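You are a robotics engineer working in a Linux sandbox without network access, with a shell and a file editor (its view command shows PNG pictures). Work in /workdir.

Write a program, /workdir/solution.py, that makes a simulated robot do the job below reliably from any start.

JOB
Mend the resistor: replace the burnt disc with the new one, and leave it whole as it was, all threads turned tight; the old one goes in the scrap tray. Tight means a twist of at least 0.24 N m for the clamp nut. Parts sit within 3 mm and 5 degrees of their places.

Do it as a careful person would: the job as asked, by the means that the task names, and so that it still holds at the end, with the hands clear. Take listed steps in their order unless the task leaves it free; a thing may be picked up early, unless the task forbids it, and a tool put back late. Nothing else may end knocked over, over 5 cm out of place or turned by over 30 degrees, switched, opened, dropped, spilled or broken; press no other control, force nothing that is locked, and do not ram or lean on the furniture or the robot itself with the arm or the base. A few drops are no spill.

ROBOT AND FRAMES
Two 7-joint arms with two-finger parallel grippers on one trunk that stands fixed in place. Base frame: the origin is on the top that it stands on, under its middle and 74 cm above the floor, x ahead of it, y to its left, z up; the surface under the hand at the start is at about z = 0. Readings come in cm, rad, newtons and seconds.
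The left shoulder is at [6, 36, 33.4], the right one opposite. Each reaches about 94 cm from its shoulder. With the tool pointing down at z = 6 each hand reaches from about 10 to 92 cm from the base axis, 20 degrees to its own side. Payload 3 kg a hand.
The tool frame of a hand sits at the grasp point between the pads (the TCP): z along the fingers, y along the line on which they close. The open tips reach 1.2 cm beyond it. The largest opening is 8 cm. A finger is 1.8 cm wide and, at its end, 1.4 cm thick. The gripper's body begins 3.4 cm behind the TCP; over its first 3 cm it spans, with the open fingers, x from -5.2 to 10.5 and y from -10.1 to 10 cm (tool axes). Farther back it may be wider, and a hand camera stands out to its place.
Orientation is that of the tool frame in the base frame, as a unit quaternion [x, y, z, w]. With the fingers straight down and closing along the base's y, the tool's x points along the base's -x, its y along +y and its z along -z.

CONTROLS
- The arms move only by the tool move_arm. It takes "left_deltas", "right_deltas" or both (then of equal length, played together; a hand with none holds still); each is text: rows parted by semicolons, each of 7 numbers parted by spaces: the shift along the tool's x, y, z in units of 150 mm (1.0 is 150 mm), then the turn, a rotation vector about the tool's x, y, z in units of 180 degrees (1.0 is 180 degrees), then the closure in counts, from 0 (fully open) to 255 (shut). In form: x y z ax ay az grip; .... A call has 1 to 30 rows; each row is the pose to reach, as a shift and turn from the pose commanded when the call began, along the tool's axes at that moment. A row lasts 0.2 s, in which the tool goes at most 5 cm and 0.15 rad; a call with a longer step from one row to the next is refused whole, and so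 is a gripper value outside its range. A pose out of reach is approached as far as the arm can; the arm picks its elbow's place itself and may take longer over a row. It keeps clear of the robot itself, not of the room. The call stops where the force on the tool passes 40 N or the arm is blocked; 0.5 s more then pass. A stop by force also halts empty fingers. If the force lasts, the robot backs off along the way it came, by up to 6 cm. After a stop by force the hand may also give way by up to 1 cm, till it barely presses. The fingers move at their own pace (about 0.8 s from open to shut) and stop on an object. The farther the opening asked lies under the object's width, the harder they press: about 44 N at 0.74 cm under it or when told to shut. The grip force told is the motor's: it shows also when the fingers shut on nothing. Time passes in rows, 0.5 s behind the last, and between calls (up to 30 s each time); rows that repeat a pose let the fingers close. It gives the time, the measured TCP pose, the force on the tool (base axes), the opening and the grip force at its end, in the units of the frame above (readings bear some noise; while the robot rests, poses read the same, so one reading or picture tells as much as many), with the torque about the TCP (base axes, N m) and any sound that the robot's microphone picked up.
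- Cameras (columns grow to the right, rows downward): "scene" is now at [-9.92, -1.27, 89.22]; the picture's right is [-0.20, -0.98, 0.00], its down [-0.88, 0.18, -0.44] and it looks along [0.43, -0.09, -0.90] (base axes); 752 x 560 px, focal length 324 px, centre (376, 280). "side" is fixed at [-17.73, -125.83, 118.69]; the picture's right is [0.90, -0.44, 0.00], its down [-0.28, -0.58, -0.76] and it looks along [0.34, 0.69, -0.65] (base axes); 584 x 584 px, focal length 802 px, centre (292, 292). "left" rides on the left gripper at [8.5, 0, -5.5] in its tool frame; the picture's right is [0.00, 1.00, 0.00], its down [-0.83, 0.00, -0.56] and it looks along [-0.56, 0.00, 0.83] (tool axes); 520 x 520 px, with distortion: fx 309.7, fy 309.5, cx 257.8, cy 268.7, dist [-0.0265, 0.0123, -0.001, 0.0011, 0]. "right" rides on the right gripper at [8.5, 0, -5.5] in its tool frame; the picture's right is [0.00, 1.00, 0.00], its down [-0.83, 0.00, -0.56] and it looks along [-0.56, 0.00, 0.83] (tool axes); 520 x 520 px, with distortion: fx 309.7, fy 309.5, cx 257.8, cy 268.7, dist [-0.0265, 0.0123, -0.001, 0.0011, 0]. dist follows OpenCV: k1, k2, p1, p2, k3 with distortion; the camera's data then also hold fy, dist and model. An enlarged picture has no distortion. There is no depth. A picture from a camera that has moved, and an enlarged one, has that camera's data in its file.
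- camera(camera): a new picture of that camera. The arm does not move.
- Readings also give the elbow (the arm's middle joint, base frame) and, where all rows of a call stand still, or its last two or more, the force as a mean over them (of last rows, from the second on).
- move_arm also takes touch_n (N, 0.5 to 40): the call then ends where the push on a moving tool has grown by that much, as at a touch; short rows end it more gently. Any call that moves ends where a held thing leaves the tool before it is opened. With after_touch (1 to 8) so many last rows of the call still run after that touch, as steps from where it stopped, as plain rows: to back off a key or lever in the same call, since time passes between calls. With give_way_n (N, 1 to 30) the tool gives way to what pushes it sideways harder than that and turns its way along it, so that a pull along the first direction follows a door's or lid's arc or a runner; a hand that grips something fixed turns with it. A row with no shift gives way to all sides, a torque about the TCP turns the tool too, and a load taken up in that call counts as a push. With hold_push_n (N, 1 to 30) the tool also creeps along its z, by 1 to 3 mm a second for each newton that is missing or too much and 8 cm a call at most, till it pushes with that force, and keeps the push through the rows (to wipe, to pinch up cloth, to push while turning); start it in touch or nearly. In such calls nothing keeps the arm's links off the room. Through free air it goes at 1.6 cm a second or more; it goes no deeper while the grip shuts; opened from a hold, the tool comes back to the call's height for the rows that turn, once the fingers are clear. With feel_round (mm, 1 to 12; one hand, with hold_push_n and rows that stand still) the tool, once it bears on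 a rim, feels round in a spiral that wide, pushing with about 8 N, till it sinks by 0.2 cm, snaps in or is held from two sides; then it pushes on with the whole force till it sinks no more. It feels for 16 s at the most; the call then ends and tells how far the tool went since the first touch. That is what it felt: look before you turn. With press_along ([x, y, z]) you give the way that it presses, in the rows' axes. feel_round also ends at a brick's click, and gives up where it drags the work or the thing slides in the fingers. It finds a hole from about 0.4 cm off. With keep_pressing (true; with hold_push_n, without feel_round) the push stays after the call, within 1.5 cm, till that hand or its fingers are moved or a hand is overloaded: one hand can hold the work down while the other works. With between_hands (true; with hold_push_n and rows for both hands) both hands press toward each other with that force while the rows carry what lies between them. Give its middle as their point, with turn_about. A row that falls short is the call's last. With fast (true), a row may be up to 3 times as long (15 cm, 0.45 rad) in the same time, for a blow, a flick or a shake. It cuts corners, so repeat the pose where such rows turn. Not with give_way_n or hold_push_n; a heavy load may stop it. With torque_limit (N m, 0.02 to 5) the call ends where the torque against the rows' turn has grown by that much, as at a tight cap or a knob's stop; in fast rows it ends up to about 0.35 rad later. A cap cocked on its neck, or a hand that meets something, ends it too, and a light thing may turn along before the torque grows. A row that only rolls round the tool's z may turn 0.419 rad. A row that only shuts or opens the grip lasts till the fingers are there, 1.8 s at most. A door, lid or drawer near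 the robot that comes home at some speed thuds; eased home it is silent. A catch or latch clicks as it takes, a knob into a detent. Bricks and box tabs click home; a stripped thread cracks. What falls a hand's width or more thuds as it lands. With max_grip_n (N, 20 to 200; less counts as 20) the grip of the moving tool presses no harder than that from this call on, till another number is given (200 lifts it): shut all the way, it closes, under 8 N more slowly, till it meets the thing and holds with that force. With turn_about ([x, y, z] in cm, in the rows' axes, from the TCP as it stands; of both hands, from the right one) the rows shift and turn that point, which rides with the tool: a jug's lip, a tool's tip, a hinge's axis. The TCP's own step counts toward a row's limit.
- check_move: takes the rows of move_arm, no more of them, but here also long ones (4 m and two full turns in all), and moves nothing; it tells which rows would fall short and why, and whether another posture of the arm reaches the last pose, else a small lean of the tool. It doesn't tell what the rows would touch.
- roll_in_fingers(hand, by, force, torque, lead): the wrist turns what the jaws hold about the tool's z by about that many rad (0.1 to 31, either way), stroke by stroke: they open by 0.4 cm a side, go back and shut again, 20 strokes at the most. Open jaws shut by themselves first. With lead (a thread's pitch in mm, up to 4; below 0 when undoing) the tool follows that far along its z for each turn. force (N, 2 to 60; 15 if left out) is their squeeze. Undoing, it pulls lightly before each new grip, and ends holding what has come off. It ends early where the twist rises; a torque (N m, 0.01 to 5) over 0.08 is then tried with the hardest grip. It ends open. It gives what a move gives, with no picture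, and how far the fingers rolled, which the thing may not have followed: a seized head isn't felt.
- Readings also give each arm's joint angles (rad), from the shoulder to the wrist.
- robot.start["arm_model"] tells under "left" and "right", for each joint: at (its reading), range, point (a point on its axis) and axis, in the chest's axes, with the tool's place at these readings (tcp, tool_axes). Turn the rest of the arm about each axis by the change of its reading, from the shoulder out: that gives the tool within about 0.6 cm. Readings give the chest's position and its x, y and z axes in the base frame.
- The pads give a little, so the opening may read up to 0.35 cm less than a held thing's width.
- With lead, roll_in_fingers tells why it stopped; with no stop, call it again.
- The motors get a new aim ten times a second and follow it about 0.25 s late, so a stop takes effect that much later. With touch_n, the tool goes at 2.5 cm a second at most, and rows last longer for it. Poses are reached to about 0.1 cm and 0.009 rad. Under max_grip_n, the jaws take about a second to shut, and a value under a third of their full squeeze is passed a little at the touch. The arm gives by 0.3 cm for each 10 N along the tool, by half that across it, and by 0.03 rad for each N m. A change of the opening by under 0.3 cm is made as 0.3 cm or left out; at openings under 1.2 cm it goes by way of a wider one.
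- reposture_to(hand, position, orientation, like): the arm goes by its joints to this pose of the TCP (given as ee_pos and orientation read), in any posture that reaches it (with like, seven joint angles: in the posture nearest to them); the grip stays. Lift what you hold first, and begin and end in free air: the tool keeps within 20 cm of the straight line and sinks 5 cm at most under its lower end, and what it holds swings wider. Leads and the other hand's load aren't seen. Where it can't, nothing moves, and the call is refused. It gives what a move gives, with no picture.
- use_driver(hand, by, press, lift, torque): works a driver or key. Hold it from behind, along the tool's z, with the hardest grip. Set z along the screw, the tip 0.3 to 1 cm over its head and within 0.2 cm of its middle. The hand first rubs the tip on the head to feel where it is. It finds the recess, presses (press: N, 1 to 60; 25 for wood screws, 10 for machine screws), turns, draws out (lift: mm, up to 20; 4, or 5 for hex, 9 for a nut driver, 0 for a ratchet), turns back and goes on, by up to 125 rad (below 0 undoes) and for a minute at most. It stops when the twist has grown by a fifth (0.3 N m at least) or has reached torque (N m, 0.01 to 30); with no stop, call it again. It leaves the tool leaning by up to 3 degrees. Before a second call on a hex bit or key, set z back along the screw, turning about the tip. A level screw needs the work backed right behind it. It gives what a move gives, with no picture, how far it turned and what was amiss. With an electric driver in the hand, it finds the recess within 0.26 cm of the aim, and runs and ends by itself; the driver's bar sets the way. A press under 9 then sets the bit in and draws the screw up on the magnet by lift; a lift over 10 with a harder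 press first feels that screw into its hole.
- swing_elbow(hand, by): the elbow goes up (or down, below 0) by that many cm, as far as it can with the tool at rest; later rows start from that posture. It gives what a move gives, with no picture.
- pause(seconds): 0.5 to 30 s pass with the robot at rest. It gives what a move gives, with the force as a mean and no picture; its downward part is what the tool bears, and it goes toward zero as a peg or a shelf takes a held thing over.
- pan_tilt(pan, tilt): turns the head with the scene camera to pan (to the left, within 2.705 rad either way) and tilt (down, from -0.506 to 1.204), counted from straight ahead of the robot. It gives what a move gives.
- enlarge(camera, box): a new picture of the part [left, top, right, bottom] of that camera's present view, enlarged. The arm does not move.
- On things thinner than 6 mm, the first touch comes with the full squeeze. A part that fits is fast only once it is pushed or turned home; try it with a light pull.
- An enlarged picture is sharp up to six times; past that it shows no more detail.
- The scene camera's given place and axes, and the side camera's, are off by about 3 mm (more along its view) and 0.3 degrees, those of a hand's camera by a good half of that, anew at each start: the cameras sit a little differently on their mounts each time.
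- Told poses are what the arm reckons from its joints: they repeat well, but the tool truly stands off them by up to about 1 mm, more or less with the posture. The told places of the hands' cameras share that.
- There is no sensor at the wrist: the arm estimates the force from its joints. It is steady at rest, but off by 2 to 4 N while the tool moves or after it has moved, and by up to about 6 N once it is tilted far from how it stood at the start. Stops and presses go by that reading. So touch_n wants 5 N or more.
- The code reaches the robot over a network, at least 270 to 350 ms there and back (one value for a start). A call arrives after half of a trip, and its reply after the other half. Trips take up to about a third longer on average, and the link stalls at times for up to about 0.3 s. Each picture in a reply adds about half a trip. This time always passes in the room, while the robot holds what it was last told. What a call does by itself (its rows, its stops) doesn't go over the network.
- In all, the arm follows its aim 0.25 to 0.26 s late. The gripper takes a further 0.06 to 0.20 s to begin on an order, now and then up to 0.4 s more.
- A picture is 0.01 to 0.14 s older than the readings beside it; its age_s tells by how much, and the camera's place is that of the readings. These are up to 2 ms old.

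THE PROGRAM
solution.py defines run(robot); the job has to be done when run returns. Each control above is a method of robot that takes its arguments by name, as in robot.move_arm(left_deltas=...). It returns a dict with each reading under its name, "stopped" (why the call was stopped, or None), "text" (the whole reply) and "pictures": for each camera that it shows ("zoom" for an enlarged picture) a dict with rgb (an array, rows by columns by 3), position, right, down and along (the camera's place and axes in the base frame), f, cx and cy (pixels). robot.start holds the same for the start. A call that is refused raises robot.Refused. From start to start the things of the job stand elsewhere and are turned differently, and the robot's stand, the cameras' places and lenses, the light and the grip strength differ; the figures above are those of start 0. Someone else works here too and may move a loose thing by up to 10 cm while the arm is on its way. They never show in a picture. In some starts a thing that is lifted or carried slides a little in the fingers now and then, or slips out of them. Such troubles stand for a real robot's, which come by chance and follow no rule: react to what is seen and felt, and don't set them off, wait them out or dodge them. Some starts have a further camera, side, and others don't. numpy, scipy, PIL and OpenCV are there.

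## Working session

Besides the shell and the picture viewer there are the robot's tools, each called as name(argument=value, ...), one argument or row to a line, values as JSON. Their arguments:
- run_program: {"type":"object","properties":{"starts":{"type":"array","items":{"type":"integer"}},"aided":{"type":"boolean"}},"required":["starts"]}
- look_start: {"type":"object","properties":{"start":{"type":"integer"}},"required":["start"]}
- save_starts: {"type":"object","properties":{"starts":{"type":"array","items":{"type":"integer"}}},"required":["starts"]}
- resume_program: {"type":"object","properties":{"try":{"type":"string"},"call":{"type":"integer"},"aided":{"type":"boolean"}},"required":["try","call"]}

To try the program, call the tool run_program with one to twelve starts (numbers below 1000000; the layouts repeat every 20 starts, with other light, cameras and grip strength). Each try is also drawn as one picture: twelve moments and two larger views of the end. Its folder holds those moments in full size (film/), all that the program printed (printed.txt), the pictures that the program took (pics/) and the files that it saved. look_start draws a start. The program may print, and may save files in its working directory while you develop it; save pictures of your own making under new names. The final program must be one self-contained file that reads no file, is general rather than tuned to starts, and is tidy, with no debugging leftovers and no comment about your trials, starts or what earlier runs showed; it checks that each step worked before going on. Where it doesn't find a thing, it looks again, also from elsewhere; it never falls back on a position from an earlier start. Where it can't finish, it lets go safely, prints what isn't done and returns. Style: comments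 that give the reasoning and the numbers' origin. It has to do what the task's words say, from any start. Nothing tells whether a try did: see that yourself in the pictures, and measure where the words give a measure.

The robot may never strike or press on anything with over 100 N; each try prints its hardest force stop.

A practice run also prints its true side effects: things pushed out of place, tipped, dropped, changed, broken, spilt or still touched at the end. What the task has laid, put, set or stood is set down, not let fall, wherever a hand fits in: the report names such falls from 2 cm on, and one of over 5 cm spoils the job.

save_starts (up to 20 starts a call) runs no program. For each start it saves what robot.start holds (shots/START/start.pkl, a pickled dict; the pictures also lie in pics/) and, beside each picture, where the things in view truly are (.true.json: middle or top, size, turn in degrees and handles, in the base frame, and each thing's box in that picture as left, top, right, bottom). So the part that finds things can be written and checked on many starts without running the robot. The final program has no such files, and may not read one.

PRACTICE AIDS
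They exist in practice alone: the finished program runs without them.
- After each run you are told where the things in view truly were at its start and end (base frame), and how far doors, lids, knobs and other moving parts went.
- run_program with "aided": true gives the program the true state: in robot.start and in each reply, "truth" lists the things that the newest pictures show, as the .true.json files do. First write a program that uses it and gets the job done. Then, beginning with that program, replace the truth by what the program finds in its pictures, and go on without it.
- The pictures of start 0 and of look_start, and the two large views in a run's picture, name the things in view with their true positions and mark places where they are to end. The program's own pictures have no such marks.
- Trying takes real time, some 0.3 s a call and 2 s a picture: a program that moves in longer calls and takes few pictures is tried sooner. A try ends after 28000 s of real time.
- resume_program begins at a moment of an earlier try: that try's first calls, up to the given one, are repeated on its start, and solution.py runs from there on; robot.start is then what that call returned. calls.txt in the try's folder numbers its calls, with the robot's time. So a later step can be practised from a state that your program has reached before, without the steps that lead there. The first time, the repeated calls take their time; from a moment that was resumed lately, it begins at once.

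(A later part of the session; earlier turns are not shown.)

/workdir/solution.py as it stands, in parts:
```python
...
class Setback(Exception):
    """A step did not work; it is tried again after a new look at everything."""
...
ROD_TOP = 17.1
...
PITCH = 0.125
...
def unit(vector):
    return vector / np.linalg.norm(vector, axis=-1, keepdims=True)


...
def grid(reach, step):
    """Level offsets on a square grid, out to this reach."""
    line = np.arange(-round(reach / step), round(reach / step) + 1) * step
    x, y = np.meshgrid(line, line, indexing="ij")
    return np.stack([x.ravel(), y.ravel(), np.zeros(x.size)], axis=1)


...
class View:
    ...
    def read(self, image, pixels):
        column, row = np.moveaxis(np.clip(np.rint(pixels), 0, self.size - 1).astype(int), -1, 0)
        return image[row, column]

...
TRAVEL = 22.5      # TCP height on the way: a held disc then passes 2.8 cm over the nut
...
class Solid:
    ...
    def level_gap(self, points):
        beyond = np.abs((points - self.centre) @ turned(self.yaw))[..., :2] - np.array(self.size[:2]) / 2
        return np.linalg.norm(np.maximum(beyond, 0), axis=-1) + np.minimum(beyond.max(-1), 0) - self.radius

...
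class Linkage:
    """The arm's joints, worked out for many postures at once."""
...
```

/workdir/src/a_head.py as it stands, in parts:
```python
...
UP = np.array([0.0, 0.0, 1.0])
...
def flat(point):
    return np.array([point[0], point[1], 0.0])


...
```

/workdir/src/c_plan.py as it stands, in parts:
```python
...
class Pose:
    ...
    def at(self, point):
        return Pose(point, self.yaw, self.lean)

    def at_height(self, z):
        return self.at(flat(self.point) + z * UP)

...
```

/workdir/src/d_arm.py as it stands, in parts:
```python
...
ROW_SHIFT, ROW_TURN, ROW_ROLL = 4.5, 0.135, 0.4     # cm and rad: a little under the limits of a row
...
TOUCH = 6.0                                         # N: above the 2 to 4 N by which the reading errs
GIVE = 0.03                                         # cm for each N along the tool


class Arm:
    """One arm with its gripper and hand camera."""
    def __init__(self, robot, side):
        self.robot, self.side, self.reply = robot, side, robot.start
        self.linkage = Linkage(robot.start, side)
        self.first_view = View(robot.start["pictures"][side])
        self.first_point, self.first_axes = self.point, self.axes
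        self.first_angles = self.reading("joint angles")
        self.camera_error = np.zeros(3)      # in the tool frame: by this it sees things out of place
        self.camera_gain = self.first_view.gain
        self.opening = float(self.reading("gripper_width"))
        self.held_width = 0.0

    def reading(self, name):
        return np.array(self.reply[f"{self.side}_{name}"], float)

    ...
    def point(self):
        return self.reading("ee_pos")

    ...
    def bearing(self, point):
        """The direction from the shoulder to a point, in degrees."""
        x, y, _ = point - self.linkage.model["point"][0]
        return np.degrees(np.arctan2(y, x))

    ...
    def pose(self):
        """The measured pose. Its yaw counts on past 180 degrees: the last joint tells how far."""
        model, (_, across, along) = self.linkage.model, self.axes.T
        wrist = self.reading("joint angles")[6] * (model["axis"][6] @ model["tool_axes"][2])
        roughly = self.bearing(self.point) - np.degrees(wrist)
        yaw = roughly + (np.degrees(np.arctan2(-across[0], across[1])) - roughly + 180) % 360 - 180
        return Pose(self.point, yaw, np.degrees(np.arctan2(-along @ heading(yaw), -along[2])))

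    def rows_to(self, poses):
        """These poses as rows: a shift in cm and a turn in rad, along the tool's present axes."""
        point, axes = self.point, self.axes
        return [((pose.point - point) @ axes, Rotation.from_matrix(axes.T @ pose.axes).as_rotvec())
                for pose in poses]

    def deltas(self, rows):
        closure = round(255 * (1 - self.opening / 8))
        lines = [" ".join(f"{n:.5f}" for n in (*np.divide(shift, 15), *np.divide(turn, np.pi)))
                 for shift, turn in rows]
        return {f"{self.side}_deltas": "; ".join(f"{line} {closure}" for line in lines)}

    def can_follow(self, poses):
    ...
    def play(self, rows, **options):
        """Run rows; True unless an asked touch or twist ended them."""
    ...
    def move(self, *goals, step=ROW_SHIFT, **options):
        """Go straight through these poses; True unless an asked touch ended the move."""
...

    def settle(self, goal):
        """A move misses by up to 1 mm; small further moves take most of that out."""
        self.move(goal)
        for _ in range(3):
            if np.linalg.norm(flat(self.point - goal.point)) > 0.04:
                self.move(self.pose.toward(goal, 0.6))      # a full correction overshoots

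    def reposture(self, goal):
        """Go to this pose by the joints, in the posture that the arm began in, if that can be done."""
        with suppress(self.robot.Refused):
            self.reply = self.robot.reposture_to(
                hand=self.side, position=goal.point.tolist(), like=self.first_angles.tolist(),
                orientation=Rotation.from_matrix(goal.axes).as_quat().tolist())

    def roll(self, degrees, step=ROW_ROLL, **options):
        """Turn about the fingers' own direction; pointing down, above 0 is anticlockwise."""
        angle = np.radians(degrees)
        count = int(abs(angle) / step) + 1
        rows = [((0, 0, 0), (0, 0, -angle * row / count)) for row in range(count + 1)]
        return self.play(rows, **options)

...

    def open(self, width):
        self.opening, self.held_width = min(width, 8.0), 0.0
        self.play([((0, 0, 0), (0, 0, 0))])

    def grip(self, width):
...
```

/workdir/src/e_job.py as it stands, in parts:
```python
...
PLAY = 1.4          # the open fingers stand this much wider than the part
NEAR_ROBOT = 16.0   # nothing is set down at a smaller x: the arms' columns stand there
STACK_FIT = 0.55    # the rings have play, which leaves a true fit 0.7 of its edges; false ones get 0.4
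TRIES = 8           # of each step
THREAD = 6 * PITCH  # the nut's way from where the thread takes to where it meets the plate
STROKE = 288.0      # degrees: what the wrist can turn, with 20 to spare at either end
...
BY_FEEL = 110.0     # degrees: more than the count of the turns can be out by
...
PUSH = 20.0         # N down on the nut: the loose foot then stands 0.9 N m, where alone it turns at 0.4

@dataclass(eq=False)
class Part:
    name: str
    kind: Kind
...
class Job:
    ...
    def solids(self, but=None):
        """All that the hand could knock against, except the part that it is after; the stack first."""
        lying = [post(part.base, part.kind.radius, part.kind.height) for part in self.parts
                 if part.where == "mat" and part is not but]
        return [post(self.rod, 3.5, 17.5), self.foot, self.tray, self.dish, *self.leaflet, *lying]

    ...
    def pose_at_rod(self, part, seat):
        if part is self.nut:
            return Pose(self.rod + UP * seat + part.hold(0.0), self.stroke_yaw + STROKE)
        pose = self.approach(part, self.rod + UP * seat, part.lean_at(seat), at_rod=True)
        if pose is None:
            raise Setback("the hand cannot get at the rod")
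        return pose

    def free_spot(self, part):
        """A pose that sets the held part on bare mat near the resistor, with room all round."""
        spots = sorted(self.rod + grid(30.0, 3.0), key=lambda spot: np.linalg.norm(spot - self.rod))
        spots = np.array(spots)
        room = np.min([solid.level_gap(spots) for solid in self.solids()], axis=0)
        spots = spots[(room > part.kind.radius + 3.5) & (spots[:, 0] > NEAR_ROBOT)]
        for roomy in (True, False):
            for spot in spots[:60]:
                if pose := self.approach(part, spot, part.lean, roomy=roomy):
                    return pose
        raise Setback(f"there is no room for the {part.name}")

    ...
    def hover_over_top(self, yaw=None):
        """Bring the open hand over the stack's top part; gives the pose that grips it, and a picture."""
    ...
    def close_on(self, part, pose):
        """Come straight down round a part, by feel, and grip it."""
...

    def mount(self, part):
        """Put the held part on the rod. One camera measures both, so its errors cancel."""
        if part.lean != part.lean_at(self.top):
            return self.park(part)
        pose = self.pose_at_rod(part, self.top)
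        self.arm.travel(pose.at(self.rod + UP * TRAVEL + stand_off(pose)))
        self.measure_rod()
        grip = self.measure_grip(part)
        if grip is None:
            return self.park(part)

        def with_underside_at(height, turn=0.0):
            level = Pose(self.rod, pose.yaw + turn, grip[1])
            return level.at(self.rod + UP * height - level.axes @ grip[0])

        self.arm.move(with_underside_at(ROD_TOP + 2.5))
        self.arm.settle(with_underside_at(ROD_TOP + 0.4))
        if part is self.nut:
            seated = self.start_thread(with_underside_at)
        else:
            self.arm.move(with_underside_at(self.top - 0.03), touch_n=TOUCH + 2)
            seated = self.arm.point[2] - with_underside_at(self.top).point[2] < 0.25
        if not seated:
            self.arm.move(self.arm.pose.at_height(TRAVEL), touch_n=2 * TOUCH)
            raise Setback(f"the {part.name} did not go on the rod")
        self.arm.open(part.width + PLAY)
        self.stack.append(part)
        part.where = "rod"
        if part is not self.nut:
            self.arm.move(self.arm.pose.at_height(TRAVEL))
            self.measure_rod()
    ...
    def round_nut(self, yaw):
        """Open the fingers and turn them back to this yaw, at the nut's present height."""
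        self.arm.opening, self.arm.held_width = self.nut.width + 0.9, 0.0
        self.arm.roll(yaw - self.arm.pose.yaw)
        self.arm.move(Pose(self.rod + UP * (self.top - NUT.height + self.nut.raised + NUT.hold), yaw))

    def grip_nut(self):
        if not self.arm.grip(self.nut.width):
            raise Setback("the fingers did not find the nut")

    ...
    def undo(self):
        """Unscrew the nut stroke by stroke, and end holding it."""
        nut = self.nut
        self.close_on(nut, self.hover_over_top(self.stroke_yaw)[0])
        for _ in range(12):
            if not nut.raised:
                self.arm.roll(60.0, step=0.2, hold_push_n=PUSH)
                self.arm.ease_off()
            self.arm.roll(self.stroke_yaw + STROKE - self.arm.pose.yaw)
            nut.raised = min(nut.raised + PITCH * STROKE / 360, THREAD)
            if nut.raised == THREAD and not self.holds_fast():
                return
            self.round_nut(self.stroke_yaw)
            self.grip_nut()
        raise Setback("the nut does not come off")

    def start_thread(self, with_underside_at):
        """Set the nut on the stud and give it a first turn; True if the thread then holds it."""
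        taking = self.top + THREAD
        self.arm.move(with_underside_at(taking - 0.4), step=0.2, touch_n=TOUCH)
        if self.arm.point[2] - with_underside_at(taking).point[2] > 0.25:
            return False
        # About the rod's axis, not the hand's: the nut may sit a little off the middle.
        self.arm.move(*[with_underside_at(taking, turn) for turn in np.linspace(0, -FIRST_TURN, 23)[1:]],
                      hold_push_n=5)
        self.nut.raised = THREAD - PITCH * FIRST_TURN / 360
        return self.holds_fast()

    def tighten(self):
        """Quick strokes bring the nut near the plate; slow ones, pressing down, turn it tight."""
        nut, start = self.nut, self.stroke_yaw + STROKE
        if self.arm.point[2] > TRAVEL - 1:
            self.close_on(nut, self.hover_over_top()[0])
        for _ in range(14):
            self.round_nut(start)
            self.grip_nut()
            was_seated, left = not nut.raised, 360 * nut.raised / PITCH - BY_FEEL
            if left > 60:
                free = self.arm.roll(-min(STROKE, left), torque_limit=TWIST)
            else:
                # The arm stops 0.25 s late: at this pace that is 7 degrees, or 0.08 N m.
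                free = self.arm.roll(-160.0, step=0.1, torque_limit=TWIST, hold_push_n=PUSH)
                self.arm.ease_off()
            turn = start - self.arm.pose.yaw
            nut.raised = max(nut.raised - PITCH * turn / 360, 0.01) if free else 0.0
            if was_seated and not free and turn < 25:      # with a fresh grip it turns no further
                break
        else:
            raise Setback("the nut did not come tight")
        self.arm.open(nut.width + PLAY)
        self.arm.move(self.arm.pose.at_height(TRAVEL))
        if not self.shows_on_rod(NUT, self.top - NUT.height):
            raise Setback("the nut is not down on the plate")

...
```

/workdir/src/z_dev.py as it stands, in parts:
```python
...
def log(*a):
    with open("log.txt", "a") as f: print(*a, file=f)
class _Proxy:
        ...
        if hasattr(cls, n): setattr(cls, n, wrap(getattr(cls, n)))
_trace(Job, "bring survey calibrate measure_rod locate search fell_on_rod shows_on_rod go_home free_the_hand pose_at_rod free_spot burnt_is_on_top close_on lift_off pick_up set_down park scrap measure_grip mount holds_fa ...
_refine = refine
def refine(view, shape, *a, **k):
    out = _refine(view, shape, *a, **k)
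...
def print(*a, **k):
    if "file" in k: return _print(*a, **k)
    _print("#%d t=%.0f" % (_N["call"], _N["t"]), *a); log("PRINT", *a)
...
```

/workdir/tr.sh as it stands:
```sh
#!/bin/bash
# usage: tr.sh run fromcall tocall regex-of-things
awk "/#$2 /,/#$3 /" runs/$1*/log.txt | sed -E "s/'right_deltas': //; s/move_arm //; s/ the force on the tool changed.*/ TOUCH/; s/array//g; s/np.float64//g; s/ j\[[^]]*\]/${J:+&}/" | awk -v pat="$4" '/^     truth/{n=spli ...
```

View /tmp/a.png

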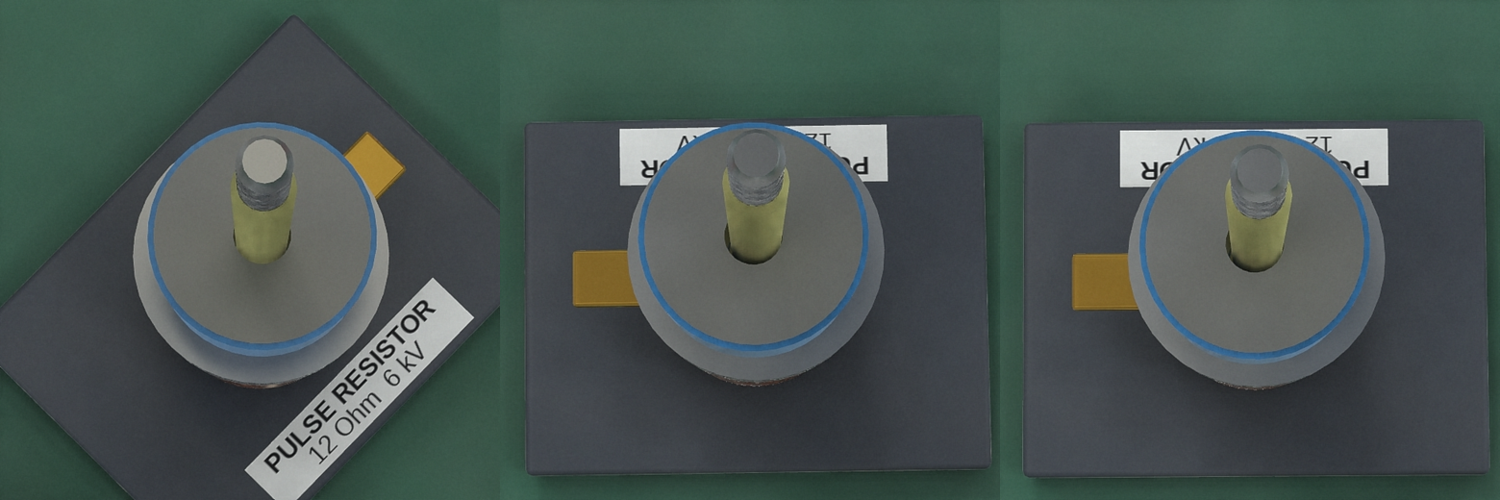

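```bash
cd /workdir && for r in 1 2 4 7; do grep -v "^     truth" runs/020_start$r/log.txt | tail -7 | head -5| cut -c1-330; done; grep -h "check_move" runs/020_*/log.txt | grep -v "every row" | cut -c1-200 | head -30; ./tr.sh 020_start2 121 126 "fin"; python3 - <<'EOF'
import pickle
d=pickle.load(open('/workdir/shots/1/start.pkl','rb'))
print(d['arm_model']['right']['range'])
EOF
grep -n "free_spot ->" runs/020_*/log.txt | sed 's/np.float64//; s/array//'
```

```text
   shows_on_rod -> True
go_home()
  #287 check_move {'right_deltas': '11 rows'} right hand would fall short: row 8, 9, 10, 11 (row 8: joint 2, 7 at its end (1 is at the shoulder); short by 2.5 cm and 2.321 rad; another posture of 
  #288 570.5 move_arm {'right_deltas': '1 rows', 'touch_n': 6.0} p[30.91, -10.36, 22.48] F[-0.9, 0.8, -0.6] Tz 0.03 w4.69 j[ 0.94 -0.42 -0.15  2.81 -0.09  0.75 -3.11]  
  #289 575.0 reposture_to {'hand': 'right', 'position': [36.0, -54.0, 44.0], 'like': [-0.405, -0.449, 0.005, 2.519, 0.003, 1.07, -0.401], 'orientation': [0.0, 1.0, 0.0, 6.123233995736766e-17]} p[35.97, -53.97, 43.97] F[1.2, 1.3, 1.6] Tz -0.07 w4.69 j[-0.52 -0.67 -0.01  2.42 -0.01  1.39 -0.54]  
   shows_on_rod -> True
go_home()
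  #305 check_move {'right_deltas': '11 rows'} right hand would fall short: row 8, 9, 10, 11 (row 8: joint 2, 7 at its end (1 is at the shoulder); short by 2.7 cm and 2.304 rad; another posture of 
  #306 566.0 move_arm {'right_deltas': '1 rows', 'touch_n': 6.0} p[25.99, -5.36, 22.48] F[-0.4, 0.2, 0.2] Tz -0.05 w4.68 j[ 0.97 -0.39  0.02  2.79  0.01  0.74 -2.98]  ['stops so far: 2, the hardest at 40 N']
  #307 570.5 reposture_to {'hand': 'right', 'position': [36.0, -54.0, 44.0], 'like': [0.024, -0.445, 0.031, 2.517, 0.016, 1.068, 0.044], 'orientation': [0.0, 1.0, 0.0, 6.123233995736766e-17]} p[35.94, -54.01, 44.01] F[-0.2, 1.3, 1.7] Tz 0.01 w4.68 j[-0.17 -0.7  -0.28  2.41 -0.18  1.41 -0.36]  ['stops so far: 2, the hardest at 40
   shows_on_rod -> True
go_home()
  #280 check_move {'right_deltas': '11 rows'} right hand would fall short: row 8, 9, 10, 11 (row 8: joint 2, 7 at its end (1 is at the shoulder); short by 2.9 cm and 2.251 rad; another posture of 
  #281 528.8 move_arm {'right_deltas': '1 rows', 'touch_n': 6.0} p[31.21, -0.37, 22.48] F[1.6, -1.8, -2.8] Tz -0.04 w4.7 j[ 0.65 -0.18  0.31  2.57  0.08  0.74 -2.88]  
  #282 533.2 reposture_to {'hand': 'right', 'position': [36.0, -54.0, 44.0], 'like': [0.093, -0.127, 0.101, 2.119, 0.014, 1.15, 0.187], 'orientation': [0.0, 1.0, 0.0, 6.123233995736766e-17]} p[36.0, -54.0, 43.99] F[2.1, -2.5, -1.2] Tz 0.14 w4.7 j[-0.18 -0.7  -0.27  2.41 -0.17  1.41 -0.36]  
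   shows_on_rod -> True
go_home()
  #300 check_move {'right_deltas': '11 rows'} right hand would fall short: row 8, 9, 10, 11 (row 8: joint 2, 7 at its end (1 is at the shoulder); short by 2.9 cm and 2.234 rad; another posture of 
  #301 550.6 move_arm {'right_deltas': '1 rows', 'touch_n': 6.0} p[26.09, -0.51, 22.55] F[1.0, 1.1, 1.1] Tz -0.25 w4.73 j[-0.78  0.9   1.85  2.58 -0.98  1.14 -2.04]  
  #302 555.3 reposture_to {'hand': 'right', 'position': [36.0, -54.0, 44.0], 'like': [0.073, -0.501, 0.093, 2.342, 0.045, 1.299, 0.143], 'orientation': [0.0, 1.0, 0.0, 6.123233995736766e-17]} p[36.01, -54.01, 44.0] F[1.1, 0.0, 1.1] Tz -0.27 w4.73 j[-0.13 -0.7  -0.31  2.41 -0.2   1.42 -0.34]  
  #51 check_move {'right_deltas': '15 rows'} right hand would fall short: row 14, 15 (row 14: joint 3, 7 at its end (1 is at the shoulder); short by 2.0 cm and 0.0 rad; another posture of the arm
  #287 check_move {'right_deltas': '11 rows'} right hand would fall short: row 8, 9, 10, 11 (row 8: joint 2, 7 at its end (1 is at the shoulder); short by 2.5 cm and 2.321 rad; another posture of 
  #51 check_move {'right_deltas': '15 rows'} right hand would fall short: row 10, 11, 12, 13, 14, 15 (row 10: the arm would meet the robot's body; short by 5.0 cm and 0.0 rad; another posture of 
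  #52 check_move {'right_deltas': '15 rows'} right hand would fall short: row 10, 11, 12, 13, 14, 15 (row 10: the arm would meet the robot's body; short by 5.2 cm and 0.0 rad; another posture of 
  #89 check_move {'right_deltas': '15 rows'} right hand would fall short: row 9, 10, 11, 12, 13, 14, 15 (row 9: joint 2, 4 at its end (1 is at the shoulder); short by 1.8 cm and 0.035 rad; anothe
  #90 check_move {'right_deltas': '15 rows'} right hand would fall short: row 9, 10, 11, 12, 13, 14, 15 (row 9: joint 2, 4 at its end (1 is at the shoulder); short by 0.8 cm and 0.017 rad; anothe
  #91 check_move {'right_deltas': '15 rows'} right hand would fall short: row 8, 9, 10, 11, 12, 13, 14, 15 (row 8: joint 2, 4 at its end (1 is at the shoulder); short by 0.4 cm and 0.017 rad; ano
  #92 check_move {'right_deltas': '15 rows'} right hand would fall short: row 9, 10, 11, 12, 13, 14, 15 (row 9: joint 2, 4 at its end (1 is at the shoulder); short by 0.3 cm and 0.017 rad; anothe
  #93 check_move {'right_deltas': '15 rows'} right hand would fall short: row 8, 9, 10, 11, 12, 13, 14, 15 (row 8: joint 2, 4 at its end (1 is at the shoulder); short by 0.8 cm and 0.035 rad; ano
  #94 check_move {'right_deltas': '15 rows'} right hand would fall short: row 10, 11, 12, 13, 14, 15 (row 10: joint 2, 4 at its end (1 is at the shoulder); short by 6.6 cm and 0.0 rad; another po
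  #95 check_move {'right_deltas': '15 rows'} right hand would fall short: row 10, 11, 12, 13, 14, 15 (row 10: joint 2, 4 at its end (1 is at the shoulder); short by 6.2 cm and 0.0 rad; another po
  #96 check_move {'right_deltas': '15 rows'} right hand would fall short: row 10, 11, 12, 13, 14, 15 (row 10: joint 2, 4 at its end (1 is at the shoulder); short by 5.7 cm and 0.0 rad; another po
  #97 check_move {'right_deltas': '15 rows'} right hand would fall short: row 10, 11, 12, 13, 14, 15 (row 10: joint 2, 4 at its end (1 is at the shoulder); short by 5.7 cm and 0.0 rad; another po
  #98 check_move {'right_deltas': '15 rows'} right hand would fall short: row 10, 11, 12, 13, 14, 15 (row 10: joint 2, 4 at its end (1 is at the shoulder); short by 6.3 cm and 0.0 rad; another po
  #99 check_move {'right_deltas': '15 rows'} right hand would fall short: row 9, 10, 11, 12, 13, 14, 15 (row 9: joint 2, 4 at its end (1 is at the shoulder); short by 0.5 cm and 0.052 rad; anothe
  #100 check_move {'right_deltas': '15 rows'} right hand would fall short: row 10, 11, 12, 13, 14, 15 (row 10: joint 2, 4 at its end (1 is at the shoulder); short by 6.7 cm and 0.0 rad; another po
  #101 check_move {'right_deltas': '15 rows'} right hand would fall short: row 9, 10, 11, 12, 13, 14, 15 (row 9: joint 2, 4 at its end (1 is at the shoulder); short by 1.5 cm and 0.244 rad; anothe
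  #102 check_move {'right_deltas': '15 rows'} right hand would fall short: row 9, 10, 11, 12, 13, 14, 15 (row 9: joint 2, 4 at its end (1 is at the shoulder); short by 2.0 cm and 5.219 rad; anothe
  #103 check_move {'right_deltas': '15 rows'} right hand would fall short: row 9, 10, 11, 12, 13, 14, 15 (row 9: joint 2, 4 at its end (1 is at the shoulder); short by 1.2 cm and 0.0 rad; another 
  #104 check_move {'right_deltas': '15 rows'} right hand would fall short: row 9, 10, 11, 12, 13, 14, 15 (row 9: joint 2, 4 at its end (1 is at the shoulder); short by 1.0 cm and 0.157 rad; anothe
  #105 check_move {'right_deltas': '15 rows'} right hand would fall short: row 8, 9, 10, 11, 12, 13, 14, 15 (row 8: joint 2, 4 at its end (1 is at the shoulder); short by 0.6 cm and 0.087 rad; ano
  #106 check_move {'right_deltas': '15 rows'} right hand would fall short: row 8, 9, 10, 11, 12, 13, 14, 15 (row 8: joint 2, 4 at its end (1 is at the shoulder); short by 1.0 cm and 2.199 rad; ano
  #107 check_move {'right_deltas': '15 rows'} right hand would fall short: row 8, 9, 10, 11, 12, 13, 14, 15 (row 8: joint 2, 4 at its end (1 is at the shoulder); short by 1.3 cm and 2.985 rad; ano
  #108 check_move {'right_deltas': '15 rows'} right hand would fall short: row 7, 8, 9, 10, 11, 12, 13, 14, 15 (row 7: joint 2, 4, 7 at its end (1 is at the shoulder); short by 0.5 cm and 1.117 ra
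  #109 check_move {'right_deltas': '15 rows'} right hand would fall short: row 7, 8, 9, 10, 11, 12, 13, 14, 15 (row 7: joint 2, 4, 7 at its end (1 is at the shoulder); short by 0.7 cm and 1.536 ra
  #110 check_move {'right_deltas': '15 rows'} right hand would fall short: row 7, 8, 9, 10, 11, 12, 13, 14, 15 (row 7: joint 2, 4, 7 at its end (1 is at the shoulder); short by 0.6 cm and 1.326 ra
  #305 check_move {'right_deltas': '11 rows'} right hand would fall short: row 8, 9, 10, 11 (row 8: joint 2, 7 at its end (1 is at the shoulder); short by 2.7 cm and 2.304 rad; another posture of 
  #280 check_move {'right_deltas': '11 rows'} right hand would fall short: row 8, 9, 10, 11 (row 8: joint 2, 7 at its end (1 is at the shoulder); short by 2.9 cm and 2.251 rad; another posture of 
  #51 check_move {'right_deltas': '15 rows'} right hand would fall short: row 7, 8, 9, 10, 11, 12, 13, 14, 15 (row 7: joint 2, 7 at its end (1 is at the shoulder); short by 1.1 cm and 1.868 rad; 
  #52 check_move {'right_deltas': '15 rows'} right hand would fall short: row 7, 8, 9, 10, 11, 12, 13, 14, 15 (row 7: joint 7 at its end (1 is at the shoulder); short by 0.8 cm and 1.693 rad; ano
  #121 217.6 {'9 rows'} p[26.02, -5.36, 22.54] F[-0.7, -0.5, 0.8] Tz -0.11 w6.84  ['stops so far: 1, the hardest at 40 N']
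        T; cooling fin [26.0, -5.5, 7.9] -90.0 t0; cooling fin [26.0, -5.5, 11.5] -90.0 t0
measure_rod()
  #122 enlarge {'camera': 'right', 'box': [183, 262, 333, 412]} 
     fits [([26.011, -5.517, 0.002], (0.96)), ([25.403, -5.742, 0.0], (0.37))]
     refine [25.931, -5.487, -0.0] [0.0, 0.0, 1.0] 0.77
   rod [25.931, -5.487, 0.0]
close_on(upper fin, Pose(point=([25.93, -5.49, 12.45]), yaw=(10.80743717027358), lean=37.0))
  #123 219.3 {'1 rows'} p[25.97, -5.58, 22.5] F[-0.8, 0.8, 1.2] Tz 0.0 w6.84  ['stops so far: 1, the hardest at 40 N']
  #124 224.3 {'3 rows', 'touch_n': 6.0} p[25.86, -5.44, 12.43] F[1.7, 0.4, 1.5] Tz -0.05 w6.84  ['stops so far: 1, the hardest at 40 N']
  #125 226.3 {'1 rows'} p[25.84, -5.53, 12.41] F[-0.5, -1.3, 0.3] Tz -0.16 w5.22 stopped in row 1 (right hand): the force on the tool passed its limit at 40 N (the readings are from after the stop); the command
        T; cooling fin [26.0, -5.5, 7.9] -108.0 t0; cooling fin [26.0, -5.5, 12.2] -96.0 t0
PRINT Setback: the arm was stopped (stopped in row 1 (right hand): the force on the tool passed its limit at 40 N (the readings are from after the stop); the commanded pose is now the measured one).
free_the_hand()
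  #126 227.6 {'1 rows'} p[25.84, -5.52, 12.42] F[-0.4, -1.4, 0.3] Tz -0.17 w6.84  ['stops so far: 2, the hardest at 40 N']
[[-2.86234, 2.86234], [-1.72788, 1.72788], [-2.86234, 2.86234], [0.10472, 3.03687], [-2.86234, 2.86234], [-0.57596, 3.12414], [-3.64774, 2.07694]]
runs/020_start1/log.txt:130:   free_spot -> Pose(point=([ 19.03, -10.47,   1.65]), yaw=(134.5584602340543), lean=0.0)
runs/020_start1/log.txt:181:   free_spot -> Pose(point=([ 28.06, -22.48,   1.45]), yaw=(89.52529834914645), lean=0.0)
runs/020_start1/log.txt:244:   free_spot -> Pose(point=([37.  ,  1.57,  2.15]), yaw=(14.644974608063094), lean=0.0)
runs/020_start1/log.txt:295:   free_spot -> Pose(point=([37.  , 10.6 ,  1.65]), yaw=(179.67706661493457), lean=37.0)
runs/020_start1/log.txt:519:   free_spot -> Pose(point=([37.  ,  1.54,  1.9 ]), yaw=(134.61111017301639), lean=37.0)
runs/020_start2/log.txt:132:   free_spot -> Pose(point=([ 26.  , -17.5 ,   1.65]), yaw=(85.74252454554187), lean=0.0)
runs/020_start2/log.txt:185:   free_spot -> Pose(point=([17.  ,  6.48,  1.45]), yaw=(-19.26554359055897), lean=0.0)
runs/020_start2/log.txt:292:   free_spot -> Pose(point=([ 34.98, -17.47,   2.15]), yaw=(10.80743717027358), lean=0.0)
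runs/020_start2/log.txt:380:   free_spot -> Pose(point=([26.02,  9.53,  1.65]), yaw=(25.747537020464748), lean=37.0)
runs/020_start4/log.txt:128:   free_spot -> Pose(point=([19.06,  2.51,  1.65]), yaw=(128.78740954454986), lean=0.0)
runs/020_start4/log.txt:179:   free_spot -> Pose(point=([22.05, 11.49,  1.45]), yaw=(143.78886763513435), lean=0.0)
runs/020_start4/log.txt:242:   free_spot -> Pose(point=([ 40.02, -15.48,   2.15]), yaw=(8.837891230260901), lean=0.0)
runs/020_start4/log.txt:293:   free_spot -> Pose(point=([19.02, -9.49,  1.65]), yaw=(113.83372443002125), lean=37.0)
runs/020_start7/log.txt:134:   free_spot -> Pose(point=([38.02, 20.49,  1.65]), yaw=(209.57251669105915), lean=0.0)
runs/020_start7/log.txt:185:   free_spot -> Pose(point=([32.04, 26.5 ,  1.45]), yaw=(209.56030417080592), lean=0.0)
runs/020_start7/log.txt:248:   free_spot -> Pose(point=([44.02, 26.48,  2.15]), yaw=(164.56120754499858), lean=0.0)
runs/020_start7/log.txt:299:   free_spot -> Pose(point=([35.  , 11.5 ,  1.65]), yaw=(134.60651885130537), lean=37.0)
```

```bash
cd /workdir && cat > src/t_feel.py <<'EOF'

def run(robot):
    robot = _Proxy(robot)
    arm = Arm.__new__(Arm)
    arm.robot, arm.side, arm.reply = robot, "right", robot.start
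    arm.opening, arm.held_width = 0.0, 0.0
    class L: model = dict(point=np.array([[6, -36, 0.]]), axis=np.array([[0, 0, -1.]] * 7), tool_axes=np.array([[0, 0, -1.]] * 3))
    arm.linkage = L
    p0 = arm.pose
    print(p0)
    seat_z = 12.42 if p0.lean > 10 else 14.35
    def truth(name):
        return [(t["centre"], t["yaw"]) for t in arm.reply.get("truth", []) if t["name"] == name]
    rod = np.array([26.0, -0.5, 0]) if p0.lean > 10 else np.array([26.05, -5.45, 0])
    for off in ((-0.27, 0), (0.25, 0.1), (0, 0.15), (0.1, -0.1), (-0.15, 0.0), (0.0, -0.35), (0.12, 0.08), (0.3, 0.3)):
        goal = p0.at(rod + [*off, p0.point[2]])
        arm.move(goal)
        arm.move(goal.at_height(seat_z), touch_n=8)
        print("off", off, "stop at", arm.point, arm.reading("force"))
        if arm.point[2] > seat_z + 0.3:
            t = arm.reply["t"]
            arm.play([((0, 0, 0), (0, 0, 0))] * 2, hold_push_n=8, feel_round=4, press_along=(-UP @ arm.axes).round(4).tolist())
            print("   feel", round(arm.reply["t"] - t, 1), arm.point, arm.reading("force"), arm.reply["stopped"], [l for l in arm.reply["text"].split("\n") if not l.startswith(("left", "right", "chest", "head", "t:", "stopped"))], truth("blue disc")[:1])
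        arm.move(arm.pose.at_height(p0.point[2] + 0.3), touch_n=12)
        low = truth("blue disc")
        if low and p0.lean > 10: rod = flat(low[0][0])
EOF
cat src/a_head.py src/b_vision.py src/c_plan.py src/d_arm.py src/e_job.py src/z_dev.py src/t_feel.py > solution.py
```

```text
(no output)
```

resume_program(
  try="020_start7",
  call=186,
  aided=true,
)

```text
start 7: the program ran to its end; ended at 444 s after 30 calls; force stops 0; side effects: pulse fin is still touched; picture: runs/021_start7/film.png
truly, at the start (base frame, cm): blue disc middle [26.0, -0.5, 6.1], turned -90.0 degrees; cooling fin middle [26.0, -0.5, 7.9], turned -90.0 degrees; new disc middle [23.2, 16.5, 1.5], turned -25.0 degrees; cooling fin middle [26.0, -0.5, 11.5], turned -90.0 degrees; blue disc middle [26.0, -0.5, 13.3], turned -90.0 degrees; brass pressure plate middle [26.0, -0.5, 15.0], turned -90.0 degrees; clamp nut middle [26.0, -0.5, 16.5], turned -90.0 degrees; burnt disc middle [26.0, -0.5, 9.7], turned -90.0 degrees; pulse scrap top [28.0, -29.5, 0.4], turned -90.0 degrees; leaflet middle [51.6, -3.3, 13.3], turned -105.0 degrees; scrap tray middle [28.0, -29.5, 1.5], turned -90.0 degrees
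truly, at the end (base frame, cm): blue disc middle [25.9, -0.5, 6.1], turned -90.0 degrees; cooling fin middle [25.9, -0.5, 7.9], turned -90.0 degrees; new disc middle [25.9, -0.5, 9.7], turned -25.0 degrees; cooling fin middle [26.0, -0.5, 18.6], turned 134.0 degrees; blue disc middle [44.1, 26.7, 1.1], turned -134.0 degrees; brass pressure plate middle [32.0, 26.6, 0.6], turned -90.0 degrees; clamp nut middle [38.0, 20.5, 1.0], turned 27.0 degrees; burnt disc middle [28.0, -30.1, 1.5], turned -135.0 degrees; pulse scrap top [28.0, -29.5, 0.4], turned -90.0 degrees; resistor foot middle [26.0, -0.5, 8.5], turned -90.0 degrees; spares dish middle [23.2, 16.5, 0.8], turned -115.0 degrees; leaflet middle [51.6, -3.3, 13.3], turned -105.0 degrees; scrap tray middle [28.0, -29.5, 1.5], turned -90.0 degrees
#0 t=0 Pose(point=array([25.72, -0.55, 19.21]), yaw=np.float64(-0.32730390431214573), lean=np.float64(37.34215591055804))
#2 t=329 off (-0.27, 0) stop at [25.77 -0.43 18.64] [ 0.9 -2.2  2.4]
#3 t=346    feel 17.2 [25.93 -0.53 12.46] [5.5 0.3 1.4] stopped in row 2 (right hand): it sank and bears again, or is held from two sides; the commanded pose is now the measured one ['the right tool went since the first touch: [0.01, -0.03, 0.09]'] [([25.9, -0.5, 6.1], -90.0)]
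#6 t=354 off (0.25, 0.1) stop at [26.06 -0.45 12.42] [0.  0.6 1.3]
#9 t=361 off (0, 0.15) stop at [26.   -0.43 16.94] [ 1.9 -1.6  1.5]
#10 t=370    feel 9.1 [26.02 -0.55 12.39] [ 1.2 -0.4  1.1] stopped in row 2 (right hand): it sank and bears again, or is held from two sides; the commanded pose is now the measured one ['the right tool went since the first touch: [0.02, -0.12, 0.0]'] [([26.0, -0.5, 6.1], -90.0)]
#13 t=377 off (0.1, -0.1) stop at [26.16 -0.59 17.13] [-0.1 -0.8  2. ]
#14 t=386    feel 9.2 [26.01 -0.51 12.39] [ 0.4 -0.6  3. ] stopped in row 2 (right hand): it sank and bears again, or is held from two sides; the commanded pose is now the measured one ['the right tool went since the first touch: [-0.14, 0.1, -4.76]'] [([26.0, -0.5, 6.1], -90.0)]
#17 t=393 off (-0.15, 0.0) stop at [25.86 -0.56 17.1 ] [ 2.9 -0.7  1.2]
#18 t=405    feel 12.3 [25.99 -0.55 12.39] [1.2 1.8 1.2] stopped in row 2 (right hand): it sank and bears again, or is held from two sides; the commanded pose is now the measured one ['the right tool went since the first touch: [0.04, -0.04, 0.02]'] [([25.9, -0.5, 6.1], -90.0)]
#21 t=412 off (0.0, -0.35) stop at [25.95 -0.82 18.61] [ 0.9 -1.8  2.8]
#22 t=418    feel 6.0 [25.82 -0.49 17.11] [ 1.5 -1.   2.7] stopped in row 2 (right hand): it sank and bears again, or is held from two sides; the commanded pose is now the measured one ['the right tool went since the first touch: [-0.12, 0.33, -1.5]'] [([25.9, -0.5, 6.1], -90.0)]
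#25 t=424 off (0.12, 0.08) stop at [26.01 -0.44 12.37] [ 2.  -0.8  2.9]
#28 t=430 off (0.3, 0.3) stop at [26.25 -0.25 18.58] [ 1.  -2.5  2.1]
#29 t=440    feel 9.6 [26.01 -0.46 12.35] [ 0.5 -1.5  2.7] stopped in row 2 (right hand): it sank and bears again, or is held from two sides; the commanded pose is now the measured one ['the right tool went since the first touch: [-0.22, -0.21, -6.26]'] [([25.9, -0.5, 6.1], -90.0)]
```

```bash
cd /workdir && python3 - <<'EOF'
def between(s, start, end, new):
    a = s.index(start); b = s.index(end, a)
    return s[:a] + new + s[b:]
def rep(s, old, new):
    assert s.count(old) == 1, (old[:70], s.count(old))
    return s.replace(old, new)

s = open('src/d_arm.py').read()
s = between(s, '    def rows_to(self', '    def deltas(self', '''    def rows_to(self, poses):
        """These poses as rows: a shift in cm and a turn in rad, along the tool's present axes."""
        point, axes, turn, rows = self.point, self.axes, np.zeros(3), []
        for pose in poses:
            # Past half a turn, the rotation vector has to grow on instead of flipping over.
            short = Rotation.from_matrix(axes.T @ pose.axes).as_rotvec()
            long = short - 2 * np.pi * unit(short + 1e-12)
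            turn = short if np.linalg.norm(short - turn) < np.linalg.norm(long - turn) else long
            rows.append(((pose.point - point) @ axes, turn))
        return rows

''')
s = between(s, '    def settle(self', '    def reposture(self', '')
s = between(s, '    def roll(self', '    def open(self', '''    def roll(self, degrees, step=ROW_ROLL, wait=0, **options):
        """Turn about the fingers' own direction; pointing down, above 0 is anticlockwise."""
        angle = np.radians(degrees)
        count = int(abs(angle) / step) + 1
        turns = [-angle * max(row, 0) / count for row in range(-wait, count + 1)]
        return self.play([((0, 0, 0), (0, 0, turn)) for turn in turns], **options)

    def ease_off(self):
        """End a downward push, so that the hand does not sink when the fingers open."""
        self.play([((0, 0, -GIVE * max(self.reading("force")[2], 0)), (0, 0, 0))])

    def feel_for_hole(self):
        """Press the held part straight down, and spiral round until it slides on."""
        self.play([STILL, STILL], hold_push_n=8, feel_round=4, press_along=(-UP @ self.axes).tolist())

''')
s = rep(s, "        self.play([((0, 0, 0), (0, 0, 0))])\n", "        self.play([STILL])\n")
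s = rep(s, "GIVE = 0.03                                         # cm for each N along the tool\n",
        "GIVE = 0.03                                         # cm for each N along the tool\nSTILL = (0, 0, 0), (0, 0, 0)                        # a row without shift or turn\n")
open('src/d_arm.py', 'w').write(s)

s = open('src/e_job.py').read()
s = between(s, 'TWIST = ', '\n\n@dataclass(eq=False)', '''PUSH = 15.0         # N down on the nut: the loose foot then stands twice the 0.45 N m that turns it
''')
s = between(s, '        spots = sorted(self.rod + grid(30.0', '        for roomy in (True, False):', '''        spots = self.rod + grid(30.0, 3.0)
        room = np.min([solid.level_gap(spots) for solid in self.solids()], axis=0)
        spots = spots[(room > part.kind.radius + 3.5) & (spots[:, 0] > NEAR_ROBOT)]
        cramped = np.maximum(FOLDED - np.linalg.norm(spots - flat(self.arm.shoulder), axis=1), 0)
        spots = spots[np.argsort(np.linalg.norm(spots - self.rod, axis=1) + 4 * cramped)]
''')
s = rep(s, "STACK_FIT = 0.55 ", "FOLDED = 37.0       # nearer than this to its shoulder, the arm's elbow is close to its stop\nSTACK_FIT = 0.50 ")
s = rep(s, "leaves a true fit 0.7 of its edges; false ones get 0.4", "costs a true fit many edges; false fits get 0.3 to 0.45")
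s = between(s, '        self.arm.move(with_underside_at(ROD_TOP + 2.5))', '        if not seated:', '''        self.arm.move(with_underside_at(ROD_TOP + 2.5))
        self.arm.move(with_underside_at(ROD_TOP + 0.4))      # a short move ends more exactly
        if part is self.nut:
            seated = self.slide_on(with_underside_at(self.top + THREAD)) and self.start_thread(with_underside_at)
        else:
            seated = self.slide_on(with_underside_at(self.top))
''')
s = rep(s, '''    def mount(self, part):''', '''    def slide_on(self, goal):
        """Lower the held part down the rod; it may catch on the stud's tip and on the sleeve's rim."""
        for _ in range(4):
            self.arm.move(goal.at(goal.point - 0.05 * UP), touch_n=TOUCH + 2)
            if self.arm.point[2] - goal.point[2] < 0.25:
                return True
            self.arm.feel_for_hole()
            felt = flat(self.arm.point - goal.point)
            goal, self.rod = goal.at(goal.point + felt), self.rod + felt
        return False

    def mount(self, part):''')
s = between(s, '    def start_thread(self', '        # About the rod', '''    def start_thread(self, with_underside_at):
        """Give the nut on the stud a first turn; True if the thread then holds it."""
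        taking = self.top + THREAD
''')
s = rep(s, '''                self.arm.roll(60.0, step=0.2, hold_push_n=PUSH)
''', '''                self.arm.roll(60.0, step=0.2, wait=4, hold_push_n=PUSH)
''')
s = between(s, '    def tighten(self', '        self.arm.open(nut.width + PLAY)\n        self.arm.move(self.arm.pose.at_height(TRAVEL))\n        if not self.shows', '''    def stroke(self, degrees, limit, slow):
        """Grip the nut afresh and screw it in, slowly and pressing down if asked; True if it resists."""
        start = self.stroke_yaw + STROKE
        self.round_nut(start)
        idle = self.arm.reading("ft_torque")[2]
        self.grip_nut()
        pace = dict(step=0.1, wait=4, hold_push_n=PUSH) if slow else {}
        free = self.arm.roll(-degrees, torque_limit=limit, **pace)
        resists = not free or self.arm.reading("ft_torque")[2] - idle > 0.35
        self.nut.raised = max(self.nut.raised - PITCH * (start - self.arm.pose.yaw) / 360, 0.0)
        if slow:
            self.arm.ease_off()
        return resists

    def tighten(self):
        """Quick strokes bring the nut near the plate, slow ones onto it, and a short one makes it tight.

        The arm's reading of the twist errs by up to 0.35 N m, so a stop at 0.5 only proves that the
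        nut bears. From there the twist rises by 0.011 N m a degree: 25 more give the 0.24 asked.
        """
        nut = self.nut
        if self.arm.point[2] > TRAVEL - 1:
            self.close_on(nut, self.hover_over_top()[0])
        for _ in range(14):
            left = 360 * nut.raised / PITCH - BY_FEEL
            slow = left < 60
            if (self.stroke(140.0 if slow else min(STROKE, left), 0.5, slow)
                    and self.stroke(25.0, 0.75, slow=True)):
                nut.raised = 0.0
                break
        else:
            raise Setback("the nut did not come tight")
''')
open('src/e_job.py', 'w').write(s)

s = open('src/d_arm.py').read()
s = rep(s, '''        x, y, _ = point - self.linkage.model["point"][0]
''', '''        x, y, _ = point - self.shoulder
''')
s = rep(s, '''        self.linkage = Linkage(robot.start, side)
''', '''        self.linkage = Linkage(robot.start, side)
        self.shoulder = self.linkage.model["point"][0]
''')
open('src/d_arm.py', 'w').write(s)

s = open('src/z_dev.py').read()
s = rep(s, "measure_grip mount holds_fast", "measure_grip slide_on stroke mount holds_fast")
s = rep(s, "_refine = refine\n", '''AUDIT = True
_tighten = Job.tighten
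def _audited(self):
    _tighten(self)
    if AUDIT and self.arm.reply.get("truth"):
        def yaws():
            T = self.arm.reply["truth"]
            return [[t["yaw"] for t in T if t["name"] == n and abs(t["centre"][2] - z) < 0.5][:1] for n, z in (("clamp nut", 16.5), ("blue disc", 6.1))]
        log("AUDIT begins")
        self.arm.move(self.pose_at_rod(self.nut, 15.6), touch_n=6)
        a = yaws(); self.grip_nut(); self.arm.roll(-22, step=0.05); b = yaws()
        print("audit (nut, foot) before", a, "after a free 22 degree turn", b)
        self.arm.open(4.7); self.arm.move(self.arm.pose.at_height(TRAVEL))
Job.tighten = _audited
_refine = refine
''')
open('src/z_dev.py', 'w').write(s)
EOF
./build.sh dev; grep -n "TWIST\|settle" solution.py
```

```text
1309 solution.py
```

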